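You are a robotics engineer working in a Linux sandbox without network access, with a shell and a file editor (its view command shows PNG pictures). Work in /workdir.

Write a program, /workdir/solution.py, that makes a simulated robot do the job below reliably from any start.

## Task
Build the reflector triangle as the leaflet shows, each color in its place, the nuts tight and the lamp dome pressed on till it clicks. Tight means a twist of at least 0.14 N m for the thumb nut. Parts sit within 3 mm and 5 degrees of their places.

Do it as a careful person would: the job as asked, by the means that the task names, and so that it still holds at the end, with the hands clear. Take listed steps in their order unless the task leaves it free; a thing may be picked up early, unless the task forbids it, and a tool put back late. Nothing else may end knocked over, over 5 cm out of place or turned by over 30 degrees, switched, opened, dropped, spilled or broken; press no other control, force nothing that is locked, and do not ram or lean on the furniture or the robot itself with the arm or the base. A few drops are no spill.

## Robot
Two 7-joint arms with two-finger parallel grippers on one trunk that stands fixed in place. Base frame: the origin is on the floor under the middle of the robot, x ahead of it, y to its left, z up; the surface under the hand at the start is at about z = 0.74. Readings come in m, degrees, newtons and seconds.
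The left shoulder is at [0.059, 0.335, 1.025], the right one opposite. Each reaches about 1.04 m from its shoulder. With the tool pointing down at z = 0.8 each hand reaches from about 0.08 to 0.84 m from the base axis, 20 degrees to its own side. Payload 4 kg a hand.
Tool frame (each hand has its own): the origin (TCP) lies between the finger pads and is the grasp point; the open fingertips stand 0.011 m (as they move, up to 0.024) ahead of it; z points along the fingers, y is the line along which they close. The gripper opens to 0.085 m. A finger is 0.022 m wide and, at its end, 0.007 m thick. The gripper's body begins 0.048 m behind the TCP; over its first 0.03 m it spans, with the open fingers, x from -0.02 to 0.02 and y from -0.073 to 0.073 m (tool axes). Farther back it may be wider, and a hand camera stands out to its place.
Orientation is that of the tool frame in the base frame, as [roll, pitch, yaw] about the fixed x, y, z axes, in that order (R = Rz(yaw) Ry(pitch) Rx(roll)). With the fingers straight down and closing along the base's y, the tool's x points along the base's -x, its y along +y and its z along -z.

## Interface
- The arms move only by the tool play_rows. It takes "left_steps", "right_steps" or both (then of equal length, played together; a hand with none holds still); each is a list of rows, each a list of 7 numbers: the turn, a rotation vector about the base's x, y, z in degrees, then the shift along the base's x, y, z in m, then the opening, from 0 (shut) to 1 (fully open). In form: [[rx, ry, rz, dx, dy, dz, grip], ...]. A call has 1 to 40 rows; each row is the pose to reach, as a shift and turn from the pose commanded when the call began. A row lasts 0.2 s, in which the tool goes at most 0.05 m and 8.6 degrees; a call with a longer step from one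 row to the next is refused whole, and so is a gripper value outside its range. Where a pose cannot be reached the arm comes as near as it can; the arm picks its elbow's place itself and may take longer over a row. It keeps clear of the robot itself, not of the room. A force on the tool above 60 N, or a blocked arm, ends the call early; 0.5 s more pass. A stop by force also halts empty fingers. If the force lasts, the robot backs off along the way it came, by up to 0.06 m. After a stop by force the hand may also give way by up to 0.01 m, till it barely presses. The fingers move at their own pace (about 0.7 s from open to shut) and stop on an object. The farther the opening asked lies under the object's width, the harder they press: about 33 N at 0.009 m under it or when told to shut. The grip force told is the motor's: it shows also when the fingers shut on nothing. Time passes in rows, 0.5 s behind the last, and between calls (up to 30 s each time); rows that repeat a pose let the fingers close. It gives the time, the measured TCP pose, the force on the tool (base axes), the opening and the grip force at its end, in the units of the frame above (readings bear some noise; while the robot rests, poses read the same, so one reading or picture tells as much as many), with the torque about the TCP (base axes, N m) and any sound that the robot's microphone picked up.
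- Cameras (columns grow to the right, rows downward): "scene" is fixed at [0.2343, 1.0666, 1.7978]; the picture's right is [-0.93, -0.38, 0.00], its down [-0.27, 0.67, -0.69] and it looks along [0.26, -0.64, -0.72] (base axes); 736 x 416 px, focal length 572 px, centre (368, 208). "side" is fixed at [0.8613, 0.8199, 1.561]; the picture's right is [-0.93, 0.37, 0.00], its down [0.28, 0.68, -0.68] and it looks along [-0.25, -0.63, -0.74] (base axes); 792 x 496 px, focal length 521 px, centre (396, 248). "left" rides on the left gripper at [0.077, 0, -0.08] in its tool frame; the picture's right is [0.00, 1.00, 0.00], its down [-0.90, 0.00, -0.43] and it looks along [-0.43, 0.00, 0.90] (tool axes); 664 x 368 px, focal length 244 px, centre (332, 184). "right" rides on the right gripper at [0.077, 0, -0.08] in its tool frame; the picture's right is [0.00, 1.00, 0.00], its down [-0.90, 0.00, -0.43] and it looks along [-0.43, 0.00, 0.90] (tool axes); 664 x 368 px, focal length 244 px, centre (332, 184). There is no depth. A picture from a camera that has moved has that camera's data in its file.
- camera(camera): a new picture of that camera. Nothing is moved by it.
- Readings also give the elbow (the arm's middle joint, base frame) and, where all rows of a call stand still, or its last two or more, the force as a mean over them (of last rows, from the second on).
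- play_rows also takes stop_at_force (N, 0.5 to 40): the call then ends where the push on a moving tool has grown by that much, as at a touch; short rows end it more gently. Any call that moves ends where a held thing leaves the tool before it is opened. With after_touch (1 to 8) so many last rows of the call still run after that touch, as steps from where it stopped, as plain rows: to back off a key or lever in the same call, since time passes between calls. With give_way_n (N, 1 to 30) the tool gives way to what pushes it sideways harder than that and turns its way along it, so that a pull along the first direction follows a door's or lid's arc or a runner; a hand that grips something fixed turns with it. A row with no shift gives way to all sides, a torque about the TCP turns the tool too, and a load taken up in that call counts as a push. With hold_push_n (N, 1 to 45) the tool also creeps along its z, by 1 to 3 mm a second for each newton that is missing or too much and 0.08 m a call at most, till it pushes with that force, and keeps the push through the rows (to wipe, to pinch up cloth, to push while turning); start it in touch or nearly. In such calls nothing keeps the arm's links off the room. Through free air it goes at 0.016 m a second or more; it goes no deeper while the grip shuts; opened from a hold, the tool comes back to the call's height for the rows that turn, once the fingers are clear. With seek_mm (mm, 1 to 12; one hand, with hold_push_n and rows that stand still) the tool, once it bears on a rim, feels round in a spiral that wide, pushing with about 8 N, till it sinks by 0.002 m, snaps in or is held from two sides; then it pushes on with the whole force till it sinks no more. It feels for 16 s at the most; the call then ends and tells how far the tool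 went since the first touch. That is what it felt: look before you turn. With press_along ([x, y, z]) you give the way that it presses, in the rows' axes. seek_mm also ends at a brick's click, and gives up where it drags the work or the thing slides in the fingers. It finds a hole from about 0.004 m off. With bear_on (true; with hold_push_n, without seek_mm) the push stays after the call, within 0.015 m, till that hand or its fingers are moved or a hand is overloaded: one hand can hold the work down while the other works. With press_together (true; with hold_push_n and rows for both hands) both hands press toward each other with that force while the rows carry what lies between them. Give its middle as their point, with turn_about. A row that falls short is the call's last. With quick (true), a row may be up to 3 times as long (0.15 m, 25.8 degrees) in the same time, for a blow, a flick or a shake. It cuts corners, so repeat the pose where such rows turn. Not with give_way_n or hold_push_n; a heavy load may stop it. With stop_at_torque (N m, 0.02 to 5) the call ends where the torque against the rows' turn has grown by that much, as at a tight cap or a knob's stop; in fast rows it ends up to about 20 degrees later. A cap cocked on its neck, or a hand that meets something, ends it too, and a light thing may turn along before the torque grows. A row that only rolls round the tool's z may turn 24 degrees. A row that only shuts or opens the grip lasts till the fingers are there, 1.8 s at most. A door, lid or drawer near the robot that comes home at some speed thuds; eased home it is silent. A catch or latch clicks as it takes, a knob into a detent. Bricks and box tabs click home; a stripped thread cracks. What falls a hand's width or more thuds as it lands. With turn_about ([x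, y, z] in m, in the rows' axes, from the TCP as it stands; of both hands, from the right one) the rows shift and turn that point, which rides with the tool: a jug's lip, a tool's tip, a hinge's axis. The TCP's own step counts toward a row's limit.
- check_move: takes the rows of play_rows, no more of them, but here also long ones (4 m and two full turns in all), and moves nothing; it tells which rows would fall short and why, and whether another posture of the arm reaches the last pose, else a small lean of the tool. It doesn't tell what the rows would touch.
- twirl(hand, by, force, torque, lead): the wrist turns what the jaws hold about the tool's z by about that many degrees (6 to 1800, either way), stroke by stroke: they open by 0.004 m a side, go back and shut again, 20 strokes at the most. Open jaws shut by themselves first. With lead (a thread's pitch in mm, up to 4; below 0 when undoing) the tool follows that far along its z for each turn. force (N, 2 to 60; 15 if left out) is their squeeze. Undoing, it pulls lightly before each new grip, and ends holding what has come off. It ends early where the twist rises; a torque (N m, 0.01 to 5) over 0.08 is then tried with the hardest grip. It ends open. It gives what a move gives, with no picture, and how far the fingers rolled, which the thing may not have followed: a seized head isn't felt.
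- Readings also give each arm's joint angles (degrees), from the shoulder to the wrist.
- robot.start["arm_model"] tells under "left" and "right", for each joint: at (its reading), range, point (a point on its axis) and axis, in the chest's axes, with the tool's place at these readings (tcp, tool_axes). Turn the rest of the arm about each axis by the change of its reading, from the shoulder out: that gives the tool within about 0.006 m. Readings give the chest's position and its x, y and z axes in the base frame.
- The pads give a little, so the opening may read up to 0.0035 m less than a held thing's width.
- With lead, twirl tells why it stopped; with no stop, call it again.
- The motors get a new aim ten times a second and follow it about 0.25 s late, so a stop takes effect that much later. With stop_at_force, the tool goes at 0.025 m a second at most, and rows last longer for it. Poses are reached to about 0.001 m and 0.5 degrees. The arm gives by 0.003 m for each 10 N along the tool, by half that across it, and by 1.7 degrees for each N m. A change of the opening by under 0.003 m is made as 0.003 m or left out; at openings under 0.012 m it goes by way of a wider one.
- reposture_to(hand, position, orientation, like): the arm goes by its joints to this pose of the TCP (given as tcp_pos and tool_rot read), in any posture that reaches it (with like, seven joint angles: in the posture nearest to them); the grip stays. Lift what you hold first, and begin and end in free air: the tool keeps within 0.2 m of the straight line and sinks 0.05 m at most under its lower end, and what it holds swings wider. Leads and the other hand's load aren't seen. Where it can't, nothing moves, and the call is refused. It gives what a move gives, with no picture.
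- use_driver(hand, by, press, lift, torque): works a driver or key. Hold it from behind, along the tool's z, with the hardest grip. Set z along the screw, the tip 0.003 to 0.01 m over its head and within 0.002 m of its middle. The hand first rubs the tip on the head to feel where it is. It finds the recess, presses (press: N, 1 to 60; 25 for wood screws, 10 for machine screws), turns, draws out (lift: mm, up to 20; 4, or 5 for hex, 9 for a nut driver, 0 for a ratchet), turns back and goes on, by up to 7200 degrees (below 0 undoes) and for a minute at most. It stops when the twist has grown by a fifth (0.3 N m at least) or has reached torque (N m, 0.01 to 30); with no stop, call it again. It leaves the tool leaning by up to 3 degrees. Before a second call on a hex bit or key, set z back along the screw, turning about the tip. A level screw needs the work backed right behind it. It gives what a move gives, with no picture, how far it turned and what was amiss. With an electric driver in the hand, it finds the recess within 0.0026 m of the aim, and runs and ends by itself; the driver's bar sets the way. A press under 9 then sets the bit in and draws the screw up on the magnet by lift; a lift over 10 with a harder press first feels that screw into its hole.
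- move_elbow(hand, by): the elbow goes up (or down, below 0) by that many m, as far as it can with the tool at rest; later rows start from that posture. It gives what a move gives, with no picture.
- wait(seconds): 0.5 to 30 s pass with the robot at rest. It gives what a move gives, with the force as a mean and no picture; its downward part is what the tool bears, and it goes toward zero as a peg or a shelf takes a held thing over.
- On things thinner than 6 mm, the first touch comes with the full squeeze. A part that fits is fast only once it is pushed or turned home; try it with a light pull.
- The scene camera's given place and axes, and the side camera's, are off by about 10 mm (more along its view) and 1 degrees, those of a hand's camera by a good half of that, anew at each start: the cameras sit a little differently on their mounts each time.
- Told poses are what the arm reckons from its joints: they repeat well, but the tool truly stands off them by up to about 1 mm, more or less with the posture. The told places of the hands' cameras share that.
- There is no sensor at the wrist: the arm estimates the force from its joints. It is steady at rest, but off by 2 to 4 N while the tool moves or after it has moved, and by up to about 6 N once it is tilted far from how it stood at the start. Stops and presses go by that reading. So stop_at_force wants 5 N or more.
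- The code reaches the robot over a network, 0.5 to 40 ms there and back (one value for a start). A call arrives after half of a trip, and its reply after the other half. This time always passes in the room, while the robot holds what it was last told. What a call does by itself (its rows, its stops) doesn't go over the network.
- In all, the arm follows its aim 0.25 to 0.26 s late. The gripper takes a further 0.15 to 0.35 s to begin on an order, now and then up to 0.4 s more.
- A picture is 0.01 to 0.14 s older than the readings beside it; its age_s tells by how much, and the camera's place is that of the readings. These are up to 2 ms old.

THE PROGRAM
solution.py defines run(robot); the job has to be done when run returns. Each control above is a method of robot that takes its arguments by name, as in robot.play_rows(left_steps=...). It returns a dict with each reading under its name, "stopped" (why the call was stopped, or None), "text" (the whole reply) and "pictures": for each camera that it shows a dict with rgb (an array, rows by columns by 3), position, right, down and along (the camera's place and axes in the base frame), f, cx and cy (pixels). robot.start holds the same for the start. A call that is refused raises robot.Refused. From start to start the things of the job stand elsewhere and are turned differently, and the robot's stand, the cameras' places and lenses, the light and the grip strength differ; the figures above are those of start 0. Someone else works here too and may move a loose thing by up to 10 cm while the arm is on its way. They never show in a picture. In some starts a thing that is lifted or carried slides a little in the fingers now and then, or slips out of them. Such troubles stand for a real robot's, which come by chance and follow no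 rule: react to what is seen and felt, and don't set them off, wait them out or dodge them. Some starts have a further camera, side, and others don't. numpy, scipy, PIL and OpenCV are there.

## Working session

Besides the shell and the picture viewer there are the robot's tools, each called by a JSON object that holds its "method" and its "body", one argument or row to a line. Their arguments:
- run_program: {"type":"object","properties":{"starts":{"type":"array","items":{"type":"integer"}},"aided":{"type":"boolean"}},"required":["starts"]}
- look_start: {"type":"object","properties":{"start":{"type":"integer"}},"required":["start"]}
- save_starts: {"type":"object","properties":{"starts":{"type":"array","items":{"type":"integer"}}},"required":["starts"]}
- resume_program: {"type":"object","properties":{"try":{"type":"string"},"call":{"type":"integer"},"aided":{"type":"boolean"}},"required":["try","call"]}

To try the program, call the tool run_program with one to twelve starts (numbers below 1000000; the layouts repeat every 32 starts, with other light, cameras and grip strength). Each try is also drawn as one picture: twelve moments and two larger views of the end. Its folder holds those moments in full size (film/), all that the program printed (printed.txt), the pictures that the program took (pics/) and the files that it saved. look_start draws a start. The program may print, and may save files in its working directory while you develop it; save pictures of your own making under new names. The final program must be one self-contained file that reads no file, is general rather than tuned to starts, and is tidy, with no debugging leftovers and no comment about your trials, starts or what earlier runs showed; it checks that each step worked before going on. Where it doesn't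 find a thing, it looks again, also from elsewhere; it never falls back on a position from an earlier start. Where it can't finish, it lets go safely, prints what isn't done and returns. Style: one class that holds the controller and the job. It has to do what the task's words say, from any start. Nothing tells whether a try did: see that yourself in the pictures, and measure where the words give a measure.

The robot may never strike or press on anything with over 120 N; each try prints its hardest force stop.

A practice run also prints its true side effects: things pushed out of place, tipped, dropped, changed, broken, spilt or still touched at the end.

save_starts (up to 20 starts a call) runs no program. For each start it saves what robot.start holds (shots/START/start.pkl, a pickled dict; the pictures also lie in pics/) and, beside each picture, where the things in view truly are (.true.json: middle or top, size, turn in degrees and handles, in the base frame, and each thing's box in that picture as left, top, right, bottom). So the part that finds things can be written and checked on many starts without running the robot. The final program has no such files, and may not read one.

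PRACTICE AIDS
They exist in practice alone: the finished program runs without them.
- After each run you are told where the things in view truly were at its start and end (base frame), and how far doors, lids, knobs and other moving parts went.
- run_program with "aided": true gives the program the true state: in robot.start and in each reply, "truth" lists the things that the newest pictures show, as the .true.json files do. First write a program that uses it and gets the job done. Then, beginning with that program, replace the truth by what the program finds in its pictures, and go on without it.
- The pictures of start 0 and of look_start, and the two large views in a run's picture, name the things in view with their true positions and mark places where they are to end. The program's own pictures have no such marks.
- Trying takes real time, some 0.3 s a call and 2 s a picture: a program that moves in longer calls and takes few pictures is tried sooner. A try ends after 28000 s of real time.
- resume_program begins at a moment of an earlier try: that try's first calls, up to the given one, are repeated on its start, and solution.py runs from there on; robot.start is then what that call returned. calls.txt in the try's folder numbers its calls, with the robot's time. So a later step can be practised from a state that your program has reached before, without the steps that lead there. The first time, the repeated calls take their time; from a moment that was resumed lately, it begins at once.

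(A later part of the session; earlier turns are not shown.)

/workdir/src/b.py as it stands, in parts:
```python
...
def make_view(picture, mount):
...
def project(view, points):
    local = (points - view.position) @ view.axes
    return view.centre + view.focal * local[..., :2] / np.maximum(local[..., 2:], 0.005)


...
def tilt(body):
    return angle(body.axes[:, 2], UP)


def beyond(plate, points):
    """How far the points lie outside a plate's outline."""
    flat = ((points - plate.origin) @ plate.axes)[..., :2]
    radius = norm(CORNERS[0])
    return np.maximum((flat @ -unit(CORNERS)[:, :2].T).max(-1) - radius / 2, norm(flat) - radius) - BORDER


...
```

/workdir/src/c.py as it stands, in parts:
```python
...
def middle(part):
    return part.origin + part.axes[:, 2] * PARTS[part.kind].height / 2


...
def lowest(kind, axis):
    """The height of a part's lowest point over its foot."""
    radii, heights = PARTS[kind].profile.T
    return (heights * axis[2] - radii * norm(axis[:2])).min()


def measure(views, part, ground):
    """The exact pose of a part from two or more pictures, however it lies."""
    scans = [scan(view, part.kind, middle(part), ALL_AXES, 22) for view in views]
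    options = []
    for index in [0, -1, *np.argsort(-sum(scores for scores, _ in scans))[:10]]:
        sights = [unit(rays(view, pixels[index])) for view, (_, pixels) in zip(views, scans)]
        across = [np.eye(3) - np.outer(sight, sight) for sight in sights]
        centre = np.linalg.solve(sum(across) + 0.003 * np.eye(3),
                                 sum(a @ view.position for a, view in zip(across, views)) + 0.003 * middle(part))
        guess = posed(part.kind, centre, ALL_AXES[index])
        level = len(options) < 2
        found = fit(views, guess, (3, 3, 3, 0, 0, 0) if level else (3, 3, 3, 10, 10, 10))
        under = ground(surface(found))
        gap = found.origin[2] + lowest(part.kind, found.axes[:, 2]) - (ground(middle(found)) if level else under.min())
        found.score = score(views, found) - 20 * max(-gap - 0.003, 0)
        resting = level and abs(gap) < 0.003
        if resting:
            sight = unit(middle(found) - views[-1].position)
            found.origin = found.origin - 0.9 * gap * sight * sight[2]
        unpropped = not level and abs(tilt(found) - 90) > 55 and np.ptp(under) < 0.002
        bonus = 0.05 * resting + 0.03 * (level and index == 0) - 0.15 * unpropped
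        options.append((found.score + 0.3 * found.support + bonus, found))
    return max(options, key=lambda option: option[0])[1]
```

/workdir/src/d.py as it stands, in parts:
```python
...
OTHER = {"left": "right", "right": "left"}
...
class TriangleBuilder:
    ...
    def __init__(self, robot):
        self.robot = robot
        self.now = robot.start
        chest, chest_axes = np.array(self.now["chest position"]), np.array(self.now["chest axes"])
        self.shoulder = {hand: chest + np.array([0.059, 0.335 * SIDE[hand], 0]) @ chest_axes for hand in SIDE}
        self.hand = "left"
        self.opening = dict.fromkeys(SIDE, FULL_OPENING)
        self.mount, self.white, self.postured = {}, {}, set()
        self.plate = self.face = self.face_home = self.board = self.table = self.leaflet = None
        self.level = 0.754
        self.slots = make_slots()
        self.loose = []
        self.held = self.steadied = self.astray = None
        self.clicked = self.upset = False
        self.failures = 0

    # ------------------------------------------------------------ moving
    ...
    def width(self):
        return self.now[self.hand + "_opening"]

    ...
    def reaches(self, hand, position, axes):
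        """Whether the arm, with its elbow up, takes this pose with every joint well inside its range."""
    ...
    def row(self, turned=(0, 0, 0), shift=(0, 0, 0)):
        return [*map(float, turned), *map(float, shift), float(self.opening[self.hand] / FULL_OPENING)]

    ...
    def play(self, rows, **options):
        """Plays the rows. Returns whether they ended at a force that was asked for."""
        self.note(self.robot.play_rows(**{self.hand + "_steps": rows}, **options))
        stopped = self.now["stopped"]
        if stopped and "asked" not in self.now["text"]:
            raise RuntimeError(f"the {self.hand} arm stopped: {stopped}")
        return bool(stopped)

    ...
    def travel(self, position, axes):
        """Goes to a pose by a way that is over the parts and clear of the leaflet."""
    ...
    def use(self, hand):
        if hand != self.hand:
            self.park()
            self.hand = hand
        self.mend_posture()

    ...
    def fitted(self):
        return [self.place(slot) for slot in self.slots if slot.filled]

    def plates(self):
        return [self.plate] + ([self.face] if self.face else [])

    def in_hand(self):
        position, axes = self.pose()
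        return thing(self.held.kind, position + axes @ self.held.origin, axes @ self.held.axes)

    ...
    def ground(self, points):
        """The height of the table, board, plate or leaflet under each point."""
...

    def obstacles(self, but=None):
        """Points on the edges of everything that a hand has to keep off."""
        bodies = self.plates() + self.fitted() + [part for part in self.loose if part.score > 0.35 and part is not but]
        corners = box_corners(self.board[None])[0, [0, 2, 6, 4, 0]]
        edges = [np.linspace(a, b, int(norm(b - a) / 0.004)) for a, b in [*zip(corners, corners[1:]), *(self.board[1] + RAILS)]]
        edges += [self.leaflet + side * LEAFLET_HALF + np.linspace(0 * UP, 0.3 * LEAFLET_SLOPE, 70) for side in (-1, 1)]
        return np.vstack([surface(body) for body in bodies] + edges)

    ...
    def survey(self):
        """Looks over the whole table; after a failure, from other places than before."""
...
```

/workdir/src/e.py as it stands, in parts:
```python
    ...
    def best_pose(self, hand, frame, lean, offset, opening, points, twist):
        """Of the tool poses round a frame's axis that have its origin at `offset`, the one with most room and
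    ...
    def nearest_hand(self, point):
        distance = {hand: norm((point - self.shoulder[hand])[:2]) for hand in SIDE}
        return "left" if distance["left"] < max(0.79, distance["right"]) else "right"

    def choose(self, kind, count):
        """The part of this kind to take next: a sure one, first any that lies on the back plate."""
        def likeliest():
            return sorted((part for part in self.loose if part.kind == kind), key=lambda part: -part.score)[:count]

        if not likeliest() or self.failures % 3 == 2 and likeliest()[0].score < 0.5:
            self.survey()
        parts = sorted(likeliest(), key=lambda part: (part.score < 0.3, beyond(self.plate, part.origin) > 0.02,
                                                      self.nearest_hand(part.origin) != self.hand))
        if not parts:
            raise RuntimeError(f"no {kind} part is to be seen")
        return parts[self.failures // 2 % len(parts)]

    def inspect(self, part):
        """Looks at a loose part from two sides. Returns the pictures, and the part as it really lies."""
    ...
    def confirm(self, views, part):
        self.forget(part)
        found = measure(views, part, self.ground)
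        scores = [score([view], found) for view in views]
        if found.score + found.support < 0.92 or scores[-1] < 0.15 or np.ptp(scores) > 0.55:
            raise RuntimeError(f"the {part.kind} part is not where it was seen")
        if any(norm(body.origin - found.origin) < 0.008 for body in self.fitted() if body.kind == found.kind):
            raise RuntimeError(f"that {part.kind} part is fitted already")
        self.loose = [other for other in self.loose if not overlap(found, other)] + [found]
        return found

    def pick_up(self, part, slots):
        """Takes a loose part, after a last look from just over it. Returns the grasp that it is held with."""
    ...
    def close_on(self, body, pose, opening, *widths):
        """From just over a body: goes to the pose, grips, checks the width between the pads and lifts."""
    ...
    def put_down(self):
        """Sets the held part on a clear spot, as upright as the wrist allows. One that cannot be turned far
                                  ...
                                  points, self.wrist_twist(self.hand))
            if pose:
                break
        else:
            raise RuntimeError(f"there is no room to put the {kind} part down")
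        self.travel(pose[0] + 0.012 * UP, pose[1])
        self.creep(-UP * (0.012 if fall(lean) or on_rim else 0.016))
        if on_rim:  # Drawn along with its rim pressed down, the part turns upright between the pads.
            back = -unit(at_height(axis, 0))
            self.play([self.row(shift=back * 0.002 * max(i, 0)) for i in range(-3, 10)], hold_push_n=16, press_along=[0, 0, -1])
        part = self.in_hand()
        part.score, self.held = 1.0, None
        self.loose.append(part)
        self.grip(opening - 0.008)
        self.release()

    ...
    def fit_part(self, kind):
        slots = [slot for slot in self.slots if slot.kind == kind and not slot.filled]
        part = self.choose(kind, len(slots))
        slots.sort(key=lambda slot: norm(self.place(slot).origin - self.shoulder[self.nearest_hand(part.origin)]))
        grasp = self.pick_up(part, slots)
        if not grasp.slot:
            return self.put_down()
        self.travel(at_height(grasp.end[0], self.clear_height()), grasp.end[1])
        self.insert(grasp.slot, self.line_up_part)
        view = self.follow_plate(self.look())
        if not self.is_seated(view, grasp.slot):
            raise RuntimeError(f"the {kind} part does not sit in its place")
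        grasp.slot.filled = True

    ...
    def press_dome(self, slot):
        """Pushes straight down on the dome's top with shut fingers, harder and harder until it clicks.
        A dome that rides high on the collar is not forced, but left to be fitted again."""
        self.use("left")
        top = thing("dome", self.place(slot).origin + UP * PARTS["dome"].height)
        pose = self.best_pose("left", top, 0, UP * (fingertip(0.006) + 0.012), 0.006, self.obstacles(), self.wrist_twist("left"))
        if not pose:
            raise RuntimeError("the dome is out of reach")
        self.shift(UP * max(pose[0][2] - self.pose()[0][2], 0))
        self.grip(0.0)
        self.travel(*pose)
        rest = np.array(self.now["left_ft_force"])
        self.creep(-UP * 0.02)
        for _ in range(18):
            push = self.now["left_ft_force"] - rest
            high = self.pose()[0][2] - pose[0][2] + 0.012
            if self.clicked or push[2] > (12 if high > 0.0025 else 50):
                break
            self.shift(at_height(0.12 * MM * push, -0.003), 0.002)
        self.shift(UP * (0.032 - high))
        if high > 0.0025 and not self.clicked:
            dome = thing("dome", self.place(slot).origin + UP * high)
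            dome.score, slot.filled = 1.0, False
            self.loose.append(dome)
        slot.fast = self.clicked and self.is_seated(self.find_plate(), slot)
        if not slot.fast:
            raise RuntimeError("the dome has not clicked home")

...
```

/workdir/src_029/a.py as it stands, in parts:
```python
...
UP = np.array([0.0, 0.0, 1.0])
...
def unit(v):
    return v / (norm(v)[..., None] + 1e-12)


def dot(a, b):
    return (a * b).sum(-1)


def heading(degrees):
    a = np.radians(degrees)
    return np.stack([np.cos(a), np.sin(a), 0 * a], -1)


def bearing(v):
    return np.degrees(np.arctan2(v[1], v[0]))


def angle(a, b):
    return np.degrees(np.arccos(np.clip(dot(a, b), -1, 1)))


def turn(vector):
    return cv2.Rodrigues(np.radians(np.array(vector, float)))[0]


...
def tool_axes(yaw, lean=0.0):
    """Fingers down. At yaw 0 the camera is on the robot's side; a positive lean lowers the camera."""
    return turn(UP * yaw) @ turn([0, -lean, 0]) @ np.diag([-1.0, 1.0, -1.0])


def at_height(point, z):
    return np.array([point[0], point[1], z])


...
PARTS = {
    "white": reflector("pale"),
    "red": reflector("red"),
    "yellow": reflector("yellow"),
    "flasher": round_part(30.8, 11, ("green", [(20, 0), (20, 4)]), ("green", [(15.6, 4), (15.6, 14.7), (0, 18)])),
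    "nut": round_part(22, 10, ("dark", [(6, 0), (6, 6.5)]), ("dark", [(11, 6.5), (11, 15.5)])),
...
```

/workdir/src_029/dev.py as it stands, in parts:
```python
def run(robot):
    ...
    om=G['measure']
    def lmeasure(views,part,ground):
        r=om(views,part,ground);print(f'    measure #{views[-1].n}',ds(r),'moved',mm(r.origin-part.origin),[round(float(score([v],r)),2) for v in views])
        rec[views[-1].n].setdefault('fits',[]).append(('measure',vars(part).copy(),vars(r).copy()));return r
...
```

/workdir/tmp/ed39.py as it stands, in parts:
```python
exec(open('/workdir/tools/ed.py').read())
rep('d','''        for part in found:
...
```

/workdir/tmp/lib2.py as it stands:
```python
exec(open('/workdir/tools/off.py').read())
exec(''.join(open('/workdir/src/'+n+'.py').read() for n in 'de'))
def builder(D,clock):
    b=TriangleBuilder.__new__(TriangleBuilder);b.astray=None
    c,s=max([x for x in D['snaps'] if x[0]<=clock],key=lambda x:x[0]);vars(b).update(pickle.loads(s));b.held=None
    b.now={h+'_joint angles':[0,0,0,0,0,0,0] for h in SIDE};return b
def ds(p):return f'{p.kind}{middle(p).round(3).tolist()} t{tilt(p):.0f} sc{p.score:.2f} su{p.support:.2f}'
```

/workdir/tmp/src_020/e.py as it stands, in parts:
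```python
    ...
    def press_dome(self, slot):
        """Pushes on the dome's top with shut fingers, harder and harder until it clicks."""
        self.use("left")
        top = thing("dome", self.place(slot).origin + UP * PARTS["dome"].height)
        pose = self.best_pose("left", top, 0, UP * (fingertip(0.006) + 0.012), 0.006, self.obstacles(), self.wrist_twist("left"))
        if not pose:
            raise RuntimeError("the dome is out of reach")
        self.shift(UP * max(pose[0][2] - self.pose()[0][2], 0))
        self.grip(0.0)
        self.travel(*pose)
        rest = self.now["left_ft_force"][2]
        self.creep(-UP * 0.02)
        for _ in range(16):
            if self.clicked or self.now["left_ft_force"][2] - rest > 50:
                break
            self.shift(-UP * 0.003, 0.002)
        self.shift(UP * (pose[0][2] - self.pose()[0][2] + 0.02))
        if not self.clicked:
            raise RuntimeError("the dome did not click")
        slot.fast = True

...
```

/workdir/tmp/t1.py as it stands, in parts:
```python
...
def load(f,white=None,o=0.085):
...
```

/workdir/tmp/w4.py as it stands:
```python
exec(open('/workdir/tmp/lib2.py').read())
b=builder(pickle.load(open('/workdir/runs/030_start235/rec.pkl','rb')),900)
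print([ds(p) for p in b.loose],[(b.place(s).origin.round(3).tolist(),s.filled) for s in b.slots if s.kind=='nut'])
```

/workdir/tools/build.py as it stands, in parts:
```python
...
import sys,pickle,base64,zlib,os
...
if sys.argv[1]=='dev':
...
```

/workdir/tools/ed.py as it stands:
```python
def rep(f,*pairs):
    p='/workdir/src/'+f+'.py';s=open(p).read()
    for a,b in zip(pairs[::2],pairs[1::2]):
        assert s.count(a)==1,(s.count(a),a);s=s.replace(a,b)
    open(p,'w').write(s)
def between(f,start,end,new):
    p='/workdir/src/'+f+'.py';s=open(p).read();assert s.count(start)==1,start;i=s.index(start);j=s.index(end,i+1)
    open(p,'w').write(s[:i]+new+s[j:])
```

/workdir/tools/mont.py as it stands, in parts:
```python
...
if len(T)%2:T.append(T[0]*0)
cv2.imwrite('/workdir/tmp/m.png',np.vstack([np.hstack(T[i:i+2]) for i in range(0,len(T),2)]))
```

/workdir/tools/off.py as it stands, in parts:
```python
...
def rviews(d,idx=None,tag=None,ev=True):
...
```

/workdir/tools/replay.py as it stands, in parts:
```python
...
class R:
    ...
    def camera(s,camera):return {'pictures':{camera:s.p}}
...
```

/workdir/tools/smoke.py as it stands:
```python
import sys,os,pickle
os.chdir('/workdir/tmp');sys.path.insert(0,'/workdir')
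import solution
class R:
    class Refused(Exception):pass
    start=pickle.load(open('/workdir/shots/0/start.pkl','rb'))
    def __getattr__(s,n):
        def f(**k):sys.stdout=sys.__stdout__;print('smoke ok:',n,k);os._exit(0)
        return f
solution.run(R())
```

```bash
cd /workdir && cat > tmp/w5.py <<'EOF'
exec(open('/workdir/tmp/lib2.py').read())
import sys,re
# place and direction of each dome flip, and the outcome
for D in sys.argv[1:]:
    R=pickle.load(open(D+'/rec.pkl','rb'));out=[]
    ms=[(r['clock'],SimpleNamespace(**f[2])) for r in R['rec'] for f in r.get('fits',[]) if f[0]=='measure' and f[2]['kind']=='dome' and f[2]['score']+f[2]['support']>.92]
    for c,s in R['snaps']:
        S=pickle.loads(s)
        for p in S['loose']:
            if p.kind=='dome' and p.score==1 and 50<tilt(p)<75:
                n=[m for t,m in ms if t>c]
                if n:
                    ok=tilt(n[0])<10 and n[0].origin[2]<.752;d=middle(n[0])-middle(p);f=unit(p.axes[:,2]*[1,1,0])
                    out.append(f"{'OK' if ok else 'no'}({middle(p)[0]:.2f},{middle(p)[1]:.2f})b{bearing(f):.0f}t{tilt(p):.0f}z{(p.origin[2]+lowest('dome',p.axes[:,2]))*1000:.1f}d{dot(d,f)*1000:.0f}")
    print(D[-12:],' '.join([o for o in out if 'OK' in o]+[o for o in out if 'no' in o][:2]))
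EOF
python3 tmp/w5.py runs/028_* runs/030_start{226,227,228,229,231,234,236,252}
```

```text
028_start168 OK(0.41,0.09)b70t61z738.5d-19 OK(0.41,0.09)b70t62z736.3d-28 OK(0.41,0.09)b70t61z737.8d-26 no(0.40,0.09)b79t64z735.3d-23 no(0.40,0.09)b79t64z734.0d-19
028_start174 OK(0.41,0.08)b70t63z736.1d-28 OK(0.41,0.09)b69t61z738.9d-32 OK(0.41,0.08)b70t61z738.4d-19 no(0.40,0.09)b80t64z736.3d56 no(0.41,0.09)b70t61z738.4d43
028_start180 OK(0.43,0.06)b70t63z735.7d42 OK(0.43,0.10)b70t64z734.9d-24 OK(0.43,0.09)b69t62z735.7d-22 OK(0.43,0.07)b69t62z737.4d-20 no(0.43,-0.06)b-70t64z736.2d-25 no(0.43,0.09)b69t64z735.1d-23
030_start226 OK(0.78,0.25)b-80t61z749.0d-19 no(0.74,0.03)b40t60z747.4d-26 no(0.70,0.02)b40t60z751.8d48
030_start227 OK(0.70,0.15)b50t62z748.7d-21 no(0.67,0.14)b51t61z748.4d57 no(0.70,0.15)b50t61z747.6d52
030_start228 no(0.68,0.04)b40t61z747.1d40 no(0.71,0.06)b40t61z747.7d36
030_start229 OK(0.75,0.11)b81t62z747.3d-21 no(0.75,0.10)b49t52z742.8d-13 no(0.74,0.09)b40t62z746.1d42
030_start231 OK(0.69,-0.07)b90t62z745.4d-21 OK(0.69,-0.09)b80t62z745.8d-25 no(0.69,-0.09)b30t61z749.1d-49 no(0.69,-0.10)b30t62z745.3d50
030_start234 OK(0.73,0.27)b-91t64z743.1d-21 no(0.68,0.04)b40t62z745.4d-29 no(0.65,0.02)b40t61z746.8d46
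030_start236 no(0.72,0.09)b40t62z747.2d41 no(0.75,0.10)b40t62z747.0d48
030_start252 no(0.75,0.10)b40t62z746.0d-38 no(0.74,0.09)b40t63z745.4d58
```

```bash
cd /workdir
cat > tmp/w6.py <<'EOF'
exec(open('/workdir/tmp/lib2.py').read())
import inspect
s=open('/workdir/src/c.py').read();s=s[s.index('def measure'):].replace('return max(options, key=lambda option: option[0])[1]','return options');exec(s)
T=[]
for r,i in (('236',192),('226',None),('252',None),('227',None)):
    D='/workdir/runs/030_start'+r;R=pickle.load(open(D+'/rec.pkl','rb'))
    i=i or [k for k,x in enumerate(R['rec']) for f in x.get('fits',[]) if f[0]=='measure' and f[2]['kind']=='dome' and f[2]['score']>.3 and f[2]['axes'][2,2]>.99 and f[2]['origin'][2]>.753][0]
    b=builder(R,R['rec'][i]['clock']);V=rviews(D,[i-1,i]);V=V[1] if isinstance(V,tuple) else V
    p=SimpleNamespace(**[f for f in R['rec'][i]['fits'] if f[0]=='measure'][0][1])
    O=measure(V,p,b.ground);print(r,i,' '.join(f't{tilt(f):.0f}z{middle(f)[2]*1000-760:.0f}:{m:.2f}' for m,f in O[:2]+sorted(O[2:],key=lambda o:-o[0])[:3]))
    for v in V:
        c=project(v,middle(p));T.append(cv2.resize(cv2.getRectSubPix(np.uint8(v.rgb),(110,110),(float(c[0]),float(c[1]))),None,fx=1.6,fy=1.6))
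cv2.imwrite('/workdir/tmp/m.png',np.vstack([np.hstack(T[::2]),np.hstack(T[1::2])])[...,::-1])
EOF
python3 tmp/w6.py; grep -B3 -m1 "not clicked" runs/030_start252/log.txt | cut -c1-70;  grep "press \[" runs/030_start224/log.txt | tail -3; grep "touch in press" runs/030_start{252,228,224}/log.txt | awk -F: '!s[$1]++' | cut -c1-100
```

```text
    press [0.6276 0.2185 0.8105] [-6.5, 3.3, 47.6]
    press [0.6276 0.2185 0.8105] [-6.2, 3.6, 51.7]
    press [0.6196 0.2188 0.8129] [0.7, 2.2, -1.8]
Looking again: the dome has not clicked home.
    press [0.6258 0.2193 0.8147] [-7.6, 0.4, 25.3]
    press [0.6254 0.2192 0.8138] [-6.8, 0.6, 28.3]
    press [0.6222 0.2192 0.8318] [-2.1, -0.6, 1.7]
runs/030_start252/log.txt:    touch in press_dome [0.6273 0.2188 0.8112] [0.0, 2.0, 0.7]
runs/030_start228/log.txt:    touch in press_dome [0.5775 0.1674 0.8111] [1.6, -2.9, 3.3]
runs/030_start224/log.txt:    touch in press_dome [0.6251 0.2193 0.8153] [-2.3, -1.6, 3.5]Traceback (most recent call last):
  File "/workdir/tmp/w6.py", line 10, in <module>
    O=measure(V,p,b.ground);print(r,i,' '.join(f't{tilt(f):.0f}z{middle(f)[2]*1000-760:.0f}:{m:.2f}' for m,f in O[:2]+sorted(O[2:],key=lambda o:-o[0])[:3]))
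  File "<string>", line 3, in measure
  File "<string>", line 538, in scan
  File "<string>", line 368, in part_outlines
  File "<string>", line 339, in section_outlines
AttributeError: 'str' object has no attribute 'position'. Did you mean: 'partition'?
```

View /workdir/tmp/m.png

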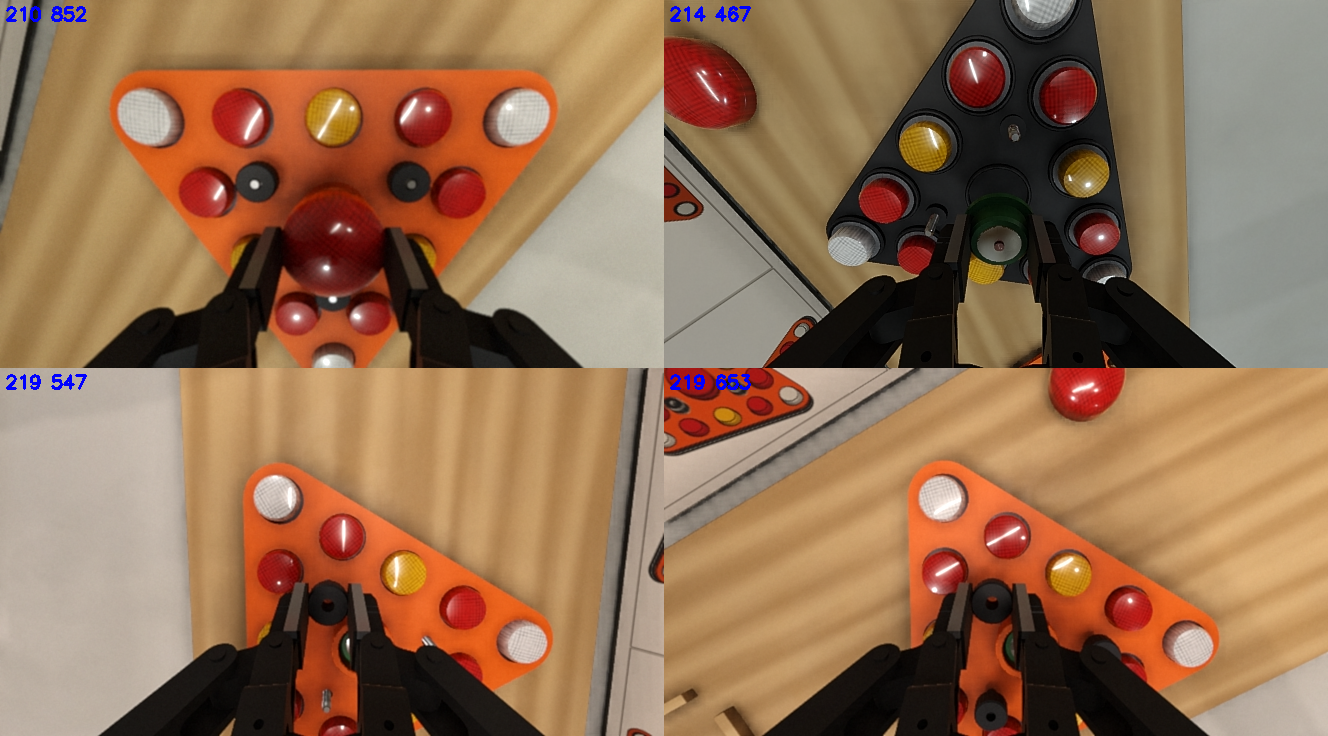

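```bash
cd /workdir && sed -i 's/V=V\[1\] if isinstance(V,tuple) else V/V=V[0]/' tmp/w6.py && python3 tmp/w6.py 2>&1 | tail -5
```

```text
236 192 t0z8:0.78 t180z-5:0.64 t159z1:0.62 t139z-1:0.61 t12z7:0.61
226 145 t0z12:1.03 t180z0:1.01 t47z10:1.01 t130z3:0.89 t131z3:0.87
252 149 t0z15:0.86 t180z6:0.75 t140z8:0.68 t140z8:0.67 t175z6:0.64
227 149 t0z10:0.98 t180z-0:0.96 t136z2:0.86 t139z0:0.82 t175z0:0.78
```

View /workdir/tmp/m.png

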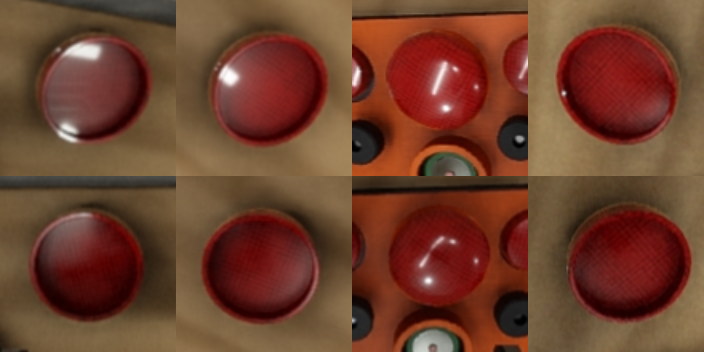

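```bash
cd /workdir && cat > tmp/ed40.py <<'EOF'
exec(open('/workdir/tools/ed.py').read())
rep('c','''def measure(views, part, ground):
    """The exact pose of a part from two or more pictures, however it lies."""''','''def measure(views, part, ground, grounded=False):
    """The exact pose of a part from two or more pictures, however it lies. A grounded part is known not to
    lie on top of others."""''',
'''- 0.15 * unpropped
''','''- 0.15 * unpropped - 0.25 * (grounded and gap > 0.004)
''')
rep('d','''    def obstacles(self, but=None):
        """Points on the edges of everything that a hand has to keep off."""
        bodies = self.plates() + self.fitted() + [part for part in self.loose if part.score > 0.35 and part is not but]
''','''    def empty_slots(self, kind):
        return [slot for slot in self.slots if slot.kind == kind and not slot.filled]

    def likeliest(self, kind):
        """The surest loose parts of a kind, no more of them than are still to be fitted."""
        parts = sorted((part for part in self.loose if part.kind == kind), key=lambda part: -part.score)
        return parts[:len(self.empty_slots(kind))]

    def obstacles(self, but=None):
        """Points on the edges of everything that a hand has to keep off."""
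        bodies = self.plates() + self.fitted()
        for part in self.loose:
            spare = all(part is not other for other in self.likeliest(part.kind))
            if part is not but and part.score > 0.35 and not (spare and beyond(self.plate, middle(part)) < 0):
                bodies.append(part)
''','''        self.failures = 0
''','''        self.failures = self.regrasps = 0
''')
between('e','    def choose(self, kind, count):','        if not parts:','''    def choose(self, kind):
        """The part of this kind to take next: a sure one, first any that lies on the back plate."""
        if not self.likeliest(kind) or self.failures % 3 == 2 and self.likeliest(kind)[0].score < 0.5:
            self.survey()
        parts = sorted(self.likeliest(kind), key=lambda part: (part.score < 0.3, beyond(self.plate, part.origin) > 0.02,
                                                               self.nearest_hand(part.origin) != self.hand))
''')
rep('e','''        found = measure(views, part, self.ground)
''','''        # A dome on its top looks much like an upright one that floats.
        found = measure(views, part, self.ground, part.kind == "dome" and beyond(self.plate, middle(part)) > 0)
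''','''            self.play([self.row(shift=back * 0.002 * max(i, 0)) for i in range(-3, 10)], hold_push_n=16, press_along=[0, 0, -1])
''','''            rows = [self.row(np.cross(back, UP) * 0.8 * i, back * 0.002 * i) for i in np.clip(np.arange(-3, 11), 0, 9)]
            self.play(rows, hold_push_n=16, press_along=[0, 0, -1])
''','''        slots = [slot for slot in self.slots if slot.kind == kind and not slot.filled]
        part = self.choose(kind, len(slots))
''','''        part, slots = self.choose(kind), self.empty_slots(kind)
        if kind == "dome" and beyond(self.plate, middle(part)) < 0:
            slots = []  # Which way up it lies is only clear on level ground.
''','''        if not grasp.slot:
            return self.put_down()
''','''        self.regrasps = 0 if grasp.slot else self.regrasps + 1
        if not grasp.slot:
            self.put_down()
            if self.regrasps % 4 == 0:
                raise RuntimeError(f"no grasp has brought the {kind} part to its place")
            return
''','''        A dome that rides high on the collar is not forced, but left to be fitted again."""''','''        A dome that rides high on the collar is not forced. One that does not click is left to be fitted again."""''',
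'''        if high > 0.0025 and not self.clicked:
''','''        if not self.clicked:
''')
rep('dev','def lmeasure(views,part,ground):','def lmeasure(views,part,ground,g=False):','om(views,part,ground)','om(views,part,ground,g)')
EOF
python3 tmp/ed40.py && cat > tmp/hook8.py <<'EOF'

def HOOK(b):
    # flip experiment on the board: the rest of the kit is fitted first (no tightening), then the dome is inverted again and again
    n=[0];ofp=b.fit_part
    def tighten(slot):slot.fast=True
    b.tighten=tighten
    def fp(kind):
        if kind!='dome' or n[0]>=4:return ofp(kind)
        b.astray=kind
        views,part=b.inspect(b.choose(kind));sh=PARTS[kind]
        if tilt(part)>65:return ofp(kind)
        o=2*sh.radius+.011
        for hand in (b.hand,OTHER[b.hand]):
            pose=b.best_pose(hand,part,45,np.array([.005,0,.021])-(sh.hold+.001)*tool_axes(0,45)[2],o,b.obstacles(part),180)
            if pose:break
        else:
            b.pick_up(part,[]);return b.put_down()
        b.use(hand);b.opening[hand]=o;b.travel(pose[0]-.03*pose[1][:,2],pose[1]);b.close_on(part,pose,o,sh.width,2*sh.radius)
        n[0]+=1;b.regrasps=0
        b.held.origin=b.held.origin+b.held.axes[:,2]*.018;b.held.axes=b.held.axes@turn([180,0,0]);b.put_down();print('    TEXT INV')
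    b.fit_part=fp
EOF
grep -n "^STEP" runs/030_start236/log.txt | awk '$2>1180&&$2<1300' | cut -c1-60; HOOK=tmp/hook8.py CAP=1500 python3 tools/build.py dev none 30 runs/030_start236 1260
```

```text
535:STEP 1203.8 real 1557 ['dome'] 1 loose d10 d3 d3 d3 w2
541:STEP 1239.2 real 1606 ['dome'] 1 loose d10 d3 d3 d3 w2
550:STEP 1258.9 real 1628 ['dome'] 1 loose d3 d3 d3 d9 w2
556:STEP 1295.6 real 1679 ['dome'] 1 loose d10 d3 d3 d3 d3 w
1258.9 ['922 1258.9 s wait', '923 1258.9 s camera']
```

{"method": "resume_program", "body": {
  "try": "030_start236",
  "call": 923,
  "aided": true
}}

```text
start 236: the program ran to its end; ended at 2328 s after 734 calls; force stops 0; side effects: none; picture: runs/031_start236/film.png
truly, at the start (base frame, m): back plate middle [0.656, 0.22, 0.764], turned -90.0 degrees; white round reflector middle [0.622, -0.019, 0.758], turned -90.0 degrees; red round reflector middle [0.552, 0.048, 0.758], turned -90.0 degrees; yellow round reflector middle [0.832, -0.167, 0.754], turned 17.0 degrees; red round reflector middle [0.427, -0.172, 0.749], turned -6.0 degrees; white round reflector middle [0.556, -0.189, 0.758], turned 36.0 degrees; red round reflector middle [0.674, -0.167, 0.758], turned -115.0 degrees; yellow round reflector middle [0.552, -0.019, 0.758], turned -90.0 degrees; red round reflector middle [0.623, 0.057, 0.758], turned -166.0 degrees; white round reflector middle [0.698, 0.039, 0.758], turned 96.0 degrees; red round reflector middle [0.552, -0.086, 0.758], turned -90.0 degrees; yellow round reflector middle [0.64, -0.087, 0.758], turned -109.0 degrees; red round reflector middle [0.758, -0.167, 0.758], turned -106.0 degrees; flasher unit middle [0.762, 0.355, 0.758], turned -90.0 degrees; orange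 face plate middle [0.571, 0.526, 0.765], turned 67.0 degrees; thumb nut middle [0.787, 0.032, 0.757], turned 92.0 degrees
truly, at the end (base frame, m): back plate middle [0.654, 0.221, 0.764], turned -94.0 degrees; white round reflector middle [0.74, 0.215, 0.763], turned -70.0 degrees; red round reflector middle [0.572, 0.276, 0.763], turned -83.0 degrees; yellow round reflector middle [0.651, 0.17, 0.763], turned 42.0 degrees; red round reflector middle [0.616, 0.298, 0.763], turned 80.0 degrees; white round reflector middle [0.561, 0.126, 0.763], turned 55.0 degrees; red round reflector middle [0.696, 0.193, 0.763], turned -68.0 degrees; yellow round reflector middle [0.568, 0.227, 0.763], turned 125.0 degrees; red round reflector middle [0.565, 0.177, 0.763], turned -157.0 degrees; white round reflector middle [0.575, 0.326, 0.763], turned -67.0 degrees; red round reflector middle [0.606, 0.149, 0.763], turned -46.0 degrees; yellow round reflector middle [0.658, 0.271, 0.763], turned -73.0 degrees; red round reflector middle [0.699, 0.242, 0.763], turned -58.0 degrees; flasher unit middle [0.625, 0.222, 0.763], turned -104.0 degrees; orange face plate middle [0.613, 0.248, 0.768], turned 26.0 degrees; thumb nut middle [0.604, 0.266, 0.777], turned 106.0 degrees
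filled 17 fast 3 clock 2327.9 real 1567 ['1308s the dome part is not where it was seen', '1449s the dome part is not where it was seen', '1506s the dome part is not where it was seen', '1564s the dome part is not where it was seen', '1612s no grasp has brought the dome part to its place', '1666s the dome part is not where it was seen', '1722s the dome part is not where it was seen', '1778s the dome part is not where it was seen', '1825s no grasp has brought the dome part to its place', '1887s the dome part is not where it was seen', '1920s the fingers did not close on the dome part', '1982s the dome part is not where it was seen', '2038s the dome part is not where it was seen', '2086s no grasp has brought the dome part to its place', '2149s the dome part is not where it was seen', '2206s the dome part is not where it was seen', '2262s the dome part is not where it was seen', '2310s no grasp has brought the dome part to its place']
```

```bash
cd /workdir; python3 tmp/w3.py dome runs/031_*; cat > tmp/hook9.py <<'EOF'

def HOOK(b):
    # watch one dome flip with the other hand's camera
    import sys
    op=b.play;ot=b.travel;st=dict(on=False,n=0,k=0)
    def snap(t):
        p=b.robot.camera(camera='right')['pictures']['right'];v=make_view(p,b.mount['right']);c=project(v,st['c'])
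        cv2.imwrite(f'w{st["k"]:02d}.png',cv2.getRectSubPix(p['rgb'],(300,150),(float(c[0]),float(c[1]-20)))[...,::-1]);st['k']+=1
        print('    WATCH',t,b.pose()[0],round(angle(b.pose()[1][:,2],-UP),1),b.now['left_ft_force'],b.now['left_torque'],b.width())
    def travel(p,a):
        ot(p,a)
        if sys._getframe(1).f_code.co_name=='put_down' and b.hand=='left':
            st['c']=c=middle(b.in_hand())-.012*UP-.02*a[:,2]*[1,1,0];h=b.held;b.held=None;b.hand='right'
            side=a[:,1]*np.sign(a[1,1])
            for yaw in (0,-15,-30,-45):
                ax=tool_axes(bearing(side)+yaw,35);q=c-.12*heading(bearing(side)+yaw)+.06*UP
                if b.reaches('right',q,ax):break
            print('    WATCH yaw',yaw)
            try:ot(q,ax)
            except RuntimeError:pass
            b.hand='left';b.held=h;st['on']=True;snap('over')
    def play(rows,**o):
        r=op(rows,**o)
        if st['on']:snap(sys._getframe(1).f_code.co_name)
        return r
    b.play=play;b.travel=travel;ofp=b.fit_part
    def fp(kind):
        ofp(kind);st['on']=False;b.failures=99;b.finish=lambda:0;b.recover=lambda:0;raise RuntimeError('enough')
    b.fit_part=fp
EOF
HOOK=tmp/hook9.py CAP=1500 python3 tools/build.py dev none 30 runs/030_start236 1260
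```

```text
031_start236 40.6 180:135/74/f0.0>180x13 180:135/74/f0.0>0x1 155:130/72/f0.0>180x1 180:135/74/f0.0>152x1 180:135/74/f0.0>161x1
1258.9 ['922 1258.9 s wait', '923 1258.9 s camera']
```

{"method": "resume_program", "body": {
  "try": "030_start236",
  "call": 923,
  "aided": true
}}

```text
start 236: the program ran to its end; ended at 1300 s after 28 calls; force stops 0; side effects: none; picture: runs/032_start236/film.png
truly, at the start (base frame, m): back plate middle [0.656, 0.22, 0.764], turned -90.0 degrees; white round reflector middle [0.622, -0.019, 0.758], turned -90.0 degrees; red round reflector middle [0.552, 0.048, 0.758], turned -90.0 degrees; yellow round reflector middle [0.832, -0.167, 0.754], turned 17.0 degrees; red round reflector middle [0.427, -0.172, 0.749], turned -6.0 degrees; white round reflector middle [0.556, -0.189, 0.758], turned 36.0 degrees; red round reflector middle [0.674, -0.167, 0.758], turned -115.0 degrees; yellow round reflector middle [0.552, -0.019, 0.758], turned -90.0 degrees; red round reflector middle [0.623, 0.057, 0.758], turned -166.0 degrees; white round reflector middle [0.698, 0.039, 0.758], turned 96.0 degrees; red round reflector middle [0.552, -0.086, 0.758], turned -90.0 degrees; yellow round reflector middle [0.64, -0.087, 0.758], turned -109.0 degrees; red round reflector middle [0.758, -0.167, 0.758], turned -106.0 degrees; flasher unit middle [0.762, 0.355, 0.758], turned -90.0 degrees; orange face plate middle [0.571, 0.526, 0.765], turned 67.0 degrees; thumb nut middle [0.787, 0.032, 0.757], turned 92.0 degrees
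truly, at the end (base frame, m): back plate middle [0.653, 0.221, 0.764], turned -94.0 degrees; white round reflector middle [0.739, 0.215, 0.763], turned -70.0 degrees; red round reflector middle [0.57, 0.277, 0.763], turned -83.0 degrees; yellow round reflector middle [0.649, 0.171, 0.763], turned 42.0 degrees; red round reflector middle [0.615, 0.299, 0.763], turned 80.0 degrees; white round reflector middle [0.559, 0.127, 0.763], turned 55.0 degrees; red round reflector middle [0.694, 0.193, 0.763], turned -68.0 degrees; yellow round reflector middle [0.566, 0.228, 0.763], turned 125.0 degrees; red round reflector middle [0.563, 0.178, 0.763], turned -157.0 degrees; white round reflector middle [0.573, 0.326, 0.763], turned -67.0 degrees; red round reflector middle [0.604, 0.149, 0.763], turned -46.0 degrees; yellow round reflector middle [0.657, 0.271, 0.763], turned -73.0 degrees; red round reflector middle [0.697, 0.242, 0.763], turned -58.0 degrees; flasher unit middle [0.624, 0.222, 0.763], turned -104.0 degrees; orange face plate middle [0.612, 0.248, 0.768], turned 26.0 degrees; thumb nut middle [0.603, 0.266, 0.777], turned 106.0 degrees
filled 17 fast 3 clock 1299.7 real 70 ['1300s enough']
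```

```bash
cd /workdir && grep WATCH runs/032_start236/log.txt; python3 -c "
import cv2,glob,numpy as np
T=[cv2.imread(f) for f in sorted(glob.glob('runs/032_start236/w*.png'))][:6]
cv2.imwrite('tmp/m.png',cv2.resize(np.vstack([np.hstack(T[:3]),np.hstack(T[3:])]),None,fx=1.3,fy=1.3))"
```

```text
    WATCH yaw -45
    WATCH over [0.7163 0.0919 0.7901] 74.5 [0.7, 1.8, 0.2] [-0.03, -0.39, -0.03] 0.0487
    WATCH shift [0.7161 0.0919 0.7783] 74.5 [1.2, 1.7, -0.2] [-0.01, -0.39, 0.09] 0.0487
    WATCH put_down [0.7303 0.0862 0.7831] 76.8 [-12.7, 1.5, 18.3] [-0.96, 1.35, -0.74] 0.0487
    WATCH grip [0.7303 0.0862 0.7831] 76.9 [-12.6, 1.5, 18.6] [-0.96, 1.38, -0.67] 0.0667
    WATCH grip [0.7304 0.0862 0.7831] 76.8 [-12.6, 1.4, 18.6] [-0.96, 1.39, -0.68] 0.0747
    WATCH shift [0.7238 0.0855 0.7856] 78.3 [9.8, 5.6, 12.1] [-0.5, 0.44, 0.19] 0.0747
    WATCH shift [0.7183 0.0795 0.8338] 80.0 [-1.7, 3.7, -0.8] [0.04, -0.66, -0.35] 0.0747
```

View /workdir/tmp/m.png

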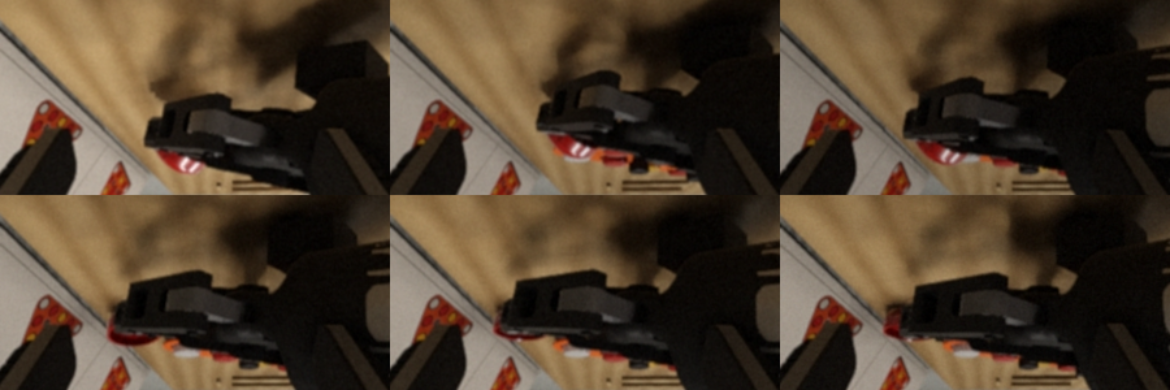

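```bash
cd /workdir && python3 - <<'EOF'
exec(open('/workdir/tools/ed.py').read())
rep('e','back = -unit(at_height(axis, 0))','back = -unit(at_height(self.in_hand().axes[:, 2], 0))')
EOF
HOOK=tmp/hook8.py CAP=1200 python3 tools/build.py dev none 12 runs/030_start236 1260
```

```text
1258.9 ['922 1258.9 s wait', '923 1258.9 s camera']
```

{"method": "resume_program", "body": {
  "try": "030_start236",
  "call": 923,
  "aided": true
}}

```text
start 236: the program ran to its end; ended at 1774 s after 328 calls; force stops 0; side effects: none; picture: runs/033_start236/film.png
truly, at the start (base frame, m): back plate middle [0.656, 0.22, 0.764], turned -90.0 degrees; white round reflector middle [0.622, -0.019, 0.758], turned -90.0 degrees; red round reflector middle [0.552, 0.048, 0.758], turned -90.0 degrees; yellow round reflector middle [0.832, -0.167, 0.754], turned 17.0 degrees; red round reflector middle [0.427, -0.172, 0.749], turned -6.0 degrees; white round reflector middle [0.556, -0.189, 0.758], turned 36.0 degrees; red round reflector middle [0.674, -0.167, 0.758], turned -115.0 degrees; yellow round reflector middle [0.552, -0.019, 0.758], turned -90.0 degrees; red round reflector middle [0.623, 0.057, 0.758], turned -166.0 degrees; white round reflector middle [0.698, 0.039, 0.758], turned 96.0 degrees; red round reflector middle [0.552, -0.086, 0.758], turned -90.0 degrees; yellow round reflector middle [0.64, -0.087, 0.758], turned -109.0 degrees; red round reflector middle [0.758, -0.167, 0.758], turned -106.0 degrees; flasher unit middle [0.762, 0.355, 0.758], turned -90.0 degrees; orange face plate middle [0.571, 0.526, 0.765], turned 67.0 degrees; thumb nut middle [0.787, 0.032, 0.757], turned 92.0 degrees
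truly, at the end (base frame, m): back plate middle [0.652, 0.221, 0.764], turned -94.0 degrees; white round reflector middle [0.738, 0.215, 0.763], turned -70.0 degrees; red round reflector middle [0.57, 0.277, 0.763], turned -83.0 degrees; yellow round reflector middle [0.649, 0.17, 0.763], turned 42.0 degrees; red round reflector middle [0.615, 0.298, 0.763], turned 79.0 degrees; white round reflector middle [0.559, 0.127, 0.763], turned 55.0 degrees; red round reflector middle [0.694, 0.193, 0.763], turned -68.0 degrees; yellow round reflector middle [0.566, 0.228, 0.763], turned 125.0 degrees; red round reflector middle [0.563, 0.178, 0.763], turned -157.0 degrees; white round reflector middle [0.573, 0.326, 0.763], turned -67.0 degrees; red round reflector middle [0.604, 0.149, 0.763], turned -46.0 degrees; yellow round reflector middle [0.656, 0.271, 0.763], turned -73.0 degrees; red round reflector middle [0.697, 0.242, 0.763], turned -58.0 degrees; flasher unit middle [0.624, 0.222, 0.763], turned -104.0 degrees; orange face plate middle [0.611, 0.248, 0.768], turned 26.0 degrees; thumb nut middle [0.603, 0.266, 0.777], turned 106.0 degrees
filled 18 fast 4 clock 1773.6 real 746 ['1302s the dome part is not where it was seen', '1327s the fingers did not close on the dome part', '1678s the dome part is not where it was seen']
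```

```bash
cd /workdir; python3 tmp/w3.py dome runs/033_*; grep -E "measure|hold|touch in put|TEXT" runs/033_start236/log.txt | sed 's/moved.*//;s/^ *//;s/measure //;s/dome//' | cut -c1-62 | head -12
```

```text
033_start236 40.4 135:90/70/f0.0>21x1 180:135/74/f0.0>0x5 131:86/70/f0.0>180x1
#1 [0.7568, 0.1106, 0.7708] t180.0 sc0.74 su0.75 
#3 [0.7586, 0.1149, 0.771] t135.0 sc0.67 su0.76 
hold [-7.2, 0.3, 18.6] w 0.0487 40.3
touch in put_down [0.7181 0.0925 0.7779] [-0.9, 0.0, 2.7]
#5 [0.7537, 0.1083, 0.7525] t0.0 sc-0.50 su0.39 
#9 [0.7755, 0.1329, 0.7598] t20.8 sc0.59 su0.78 
#13 [0.8014, 0.1269, 0.7708] t180.0 sc0.79 su0.77 
#15 [0.8007, 0.1275, 0.7705] t180.0 sc0.69 su0.75 
hold [-4.8, -0.3, 12.4] w 0.0484 40.9
#17 [0.7327, 0.0889, 0.749] t0.0 sc0.95 su0.89 
hold [11.3, -0.4, 26.7] w 0.0487 40.4
TEXT INV
```

```bash
cd /workdir && python3 - <<'EOF'
exec(open('/workdir/tools/ed.py').read())
rep('c','unpropped = not level and abs(tilt(found) - 90) > 55 and np.ptp(under) < 0.002','unpropped = not level and (part.kind == "dome" or abs(tilt(found) - 90) > 55) and np.ptp(under) < 0.002')
EOF
python3 tools/build.py final && python3 -u tools/smoke.py 2>&1 | tail -1 | cut -c1-40; rm -rf src_034; cp -r src src_034
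```

```text
smoke ok: reposture_to {'hand': 'left', 
```

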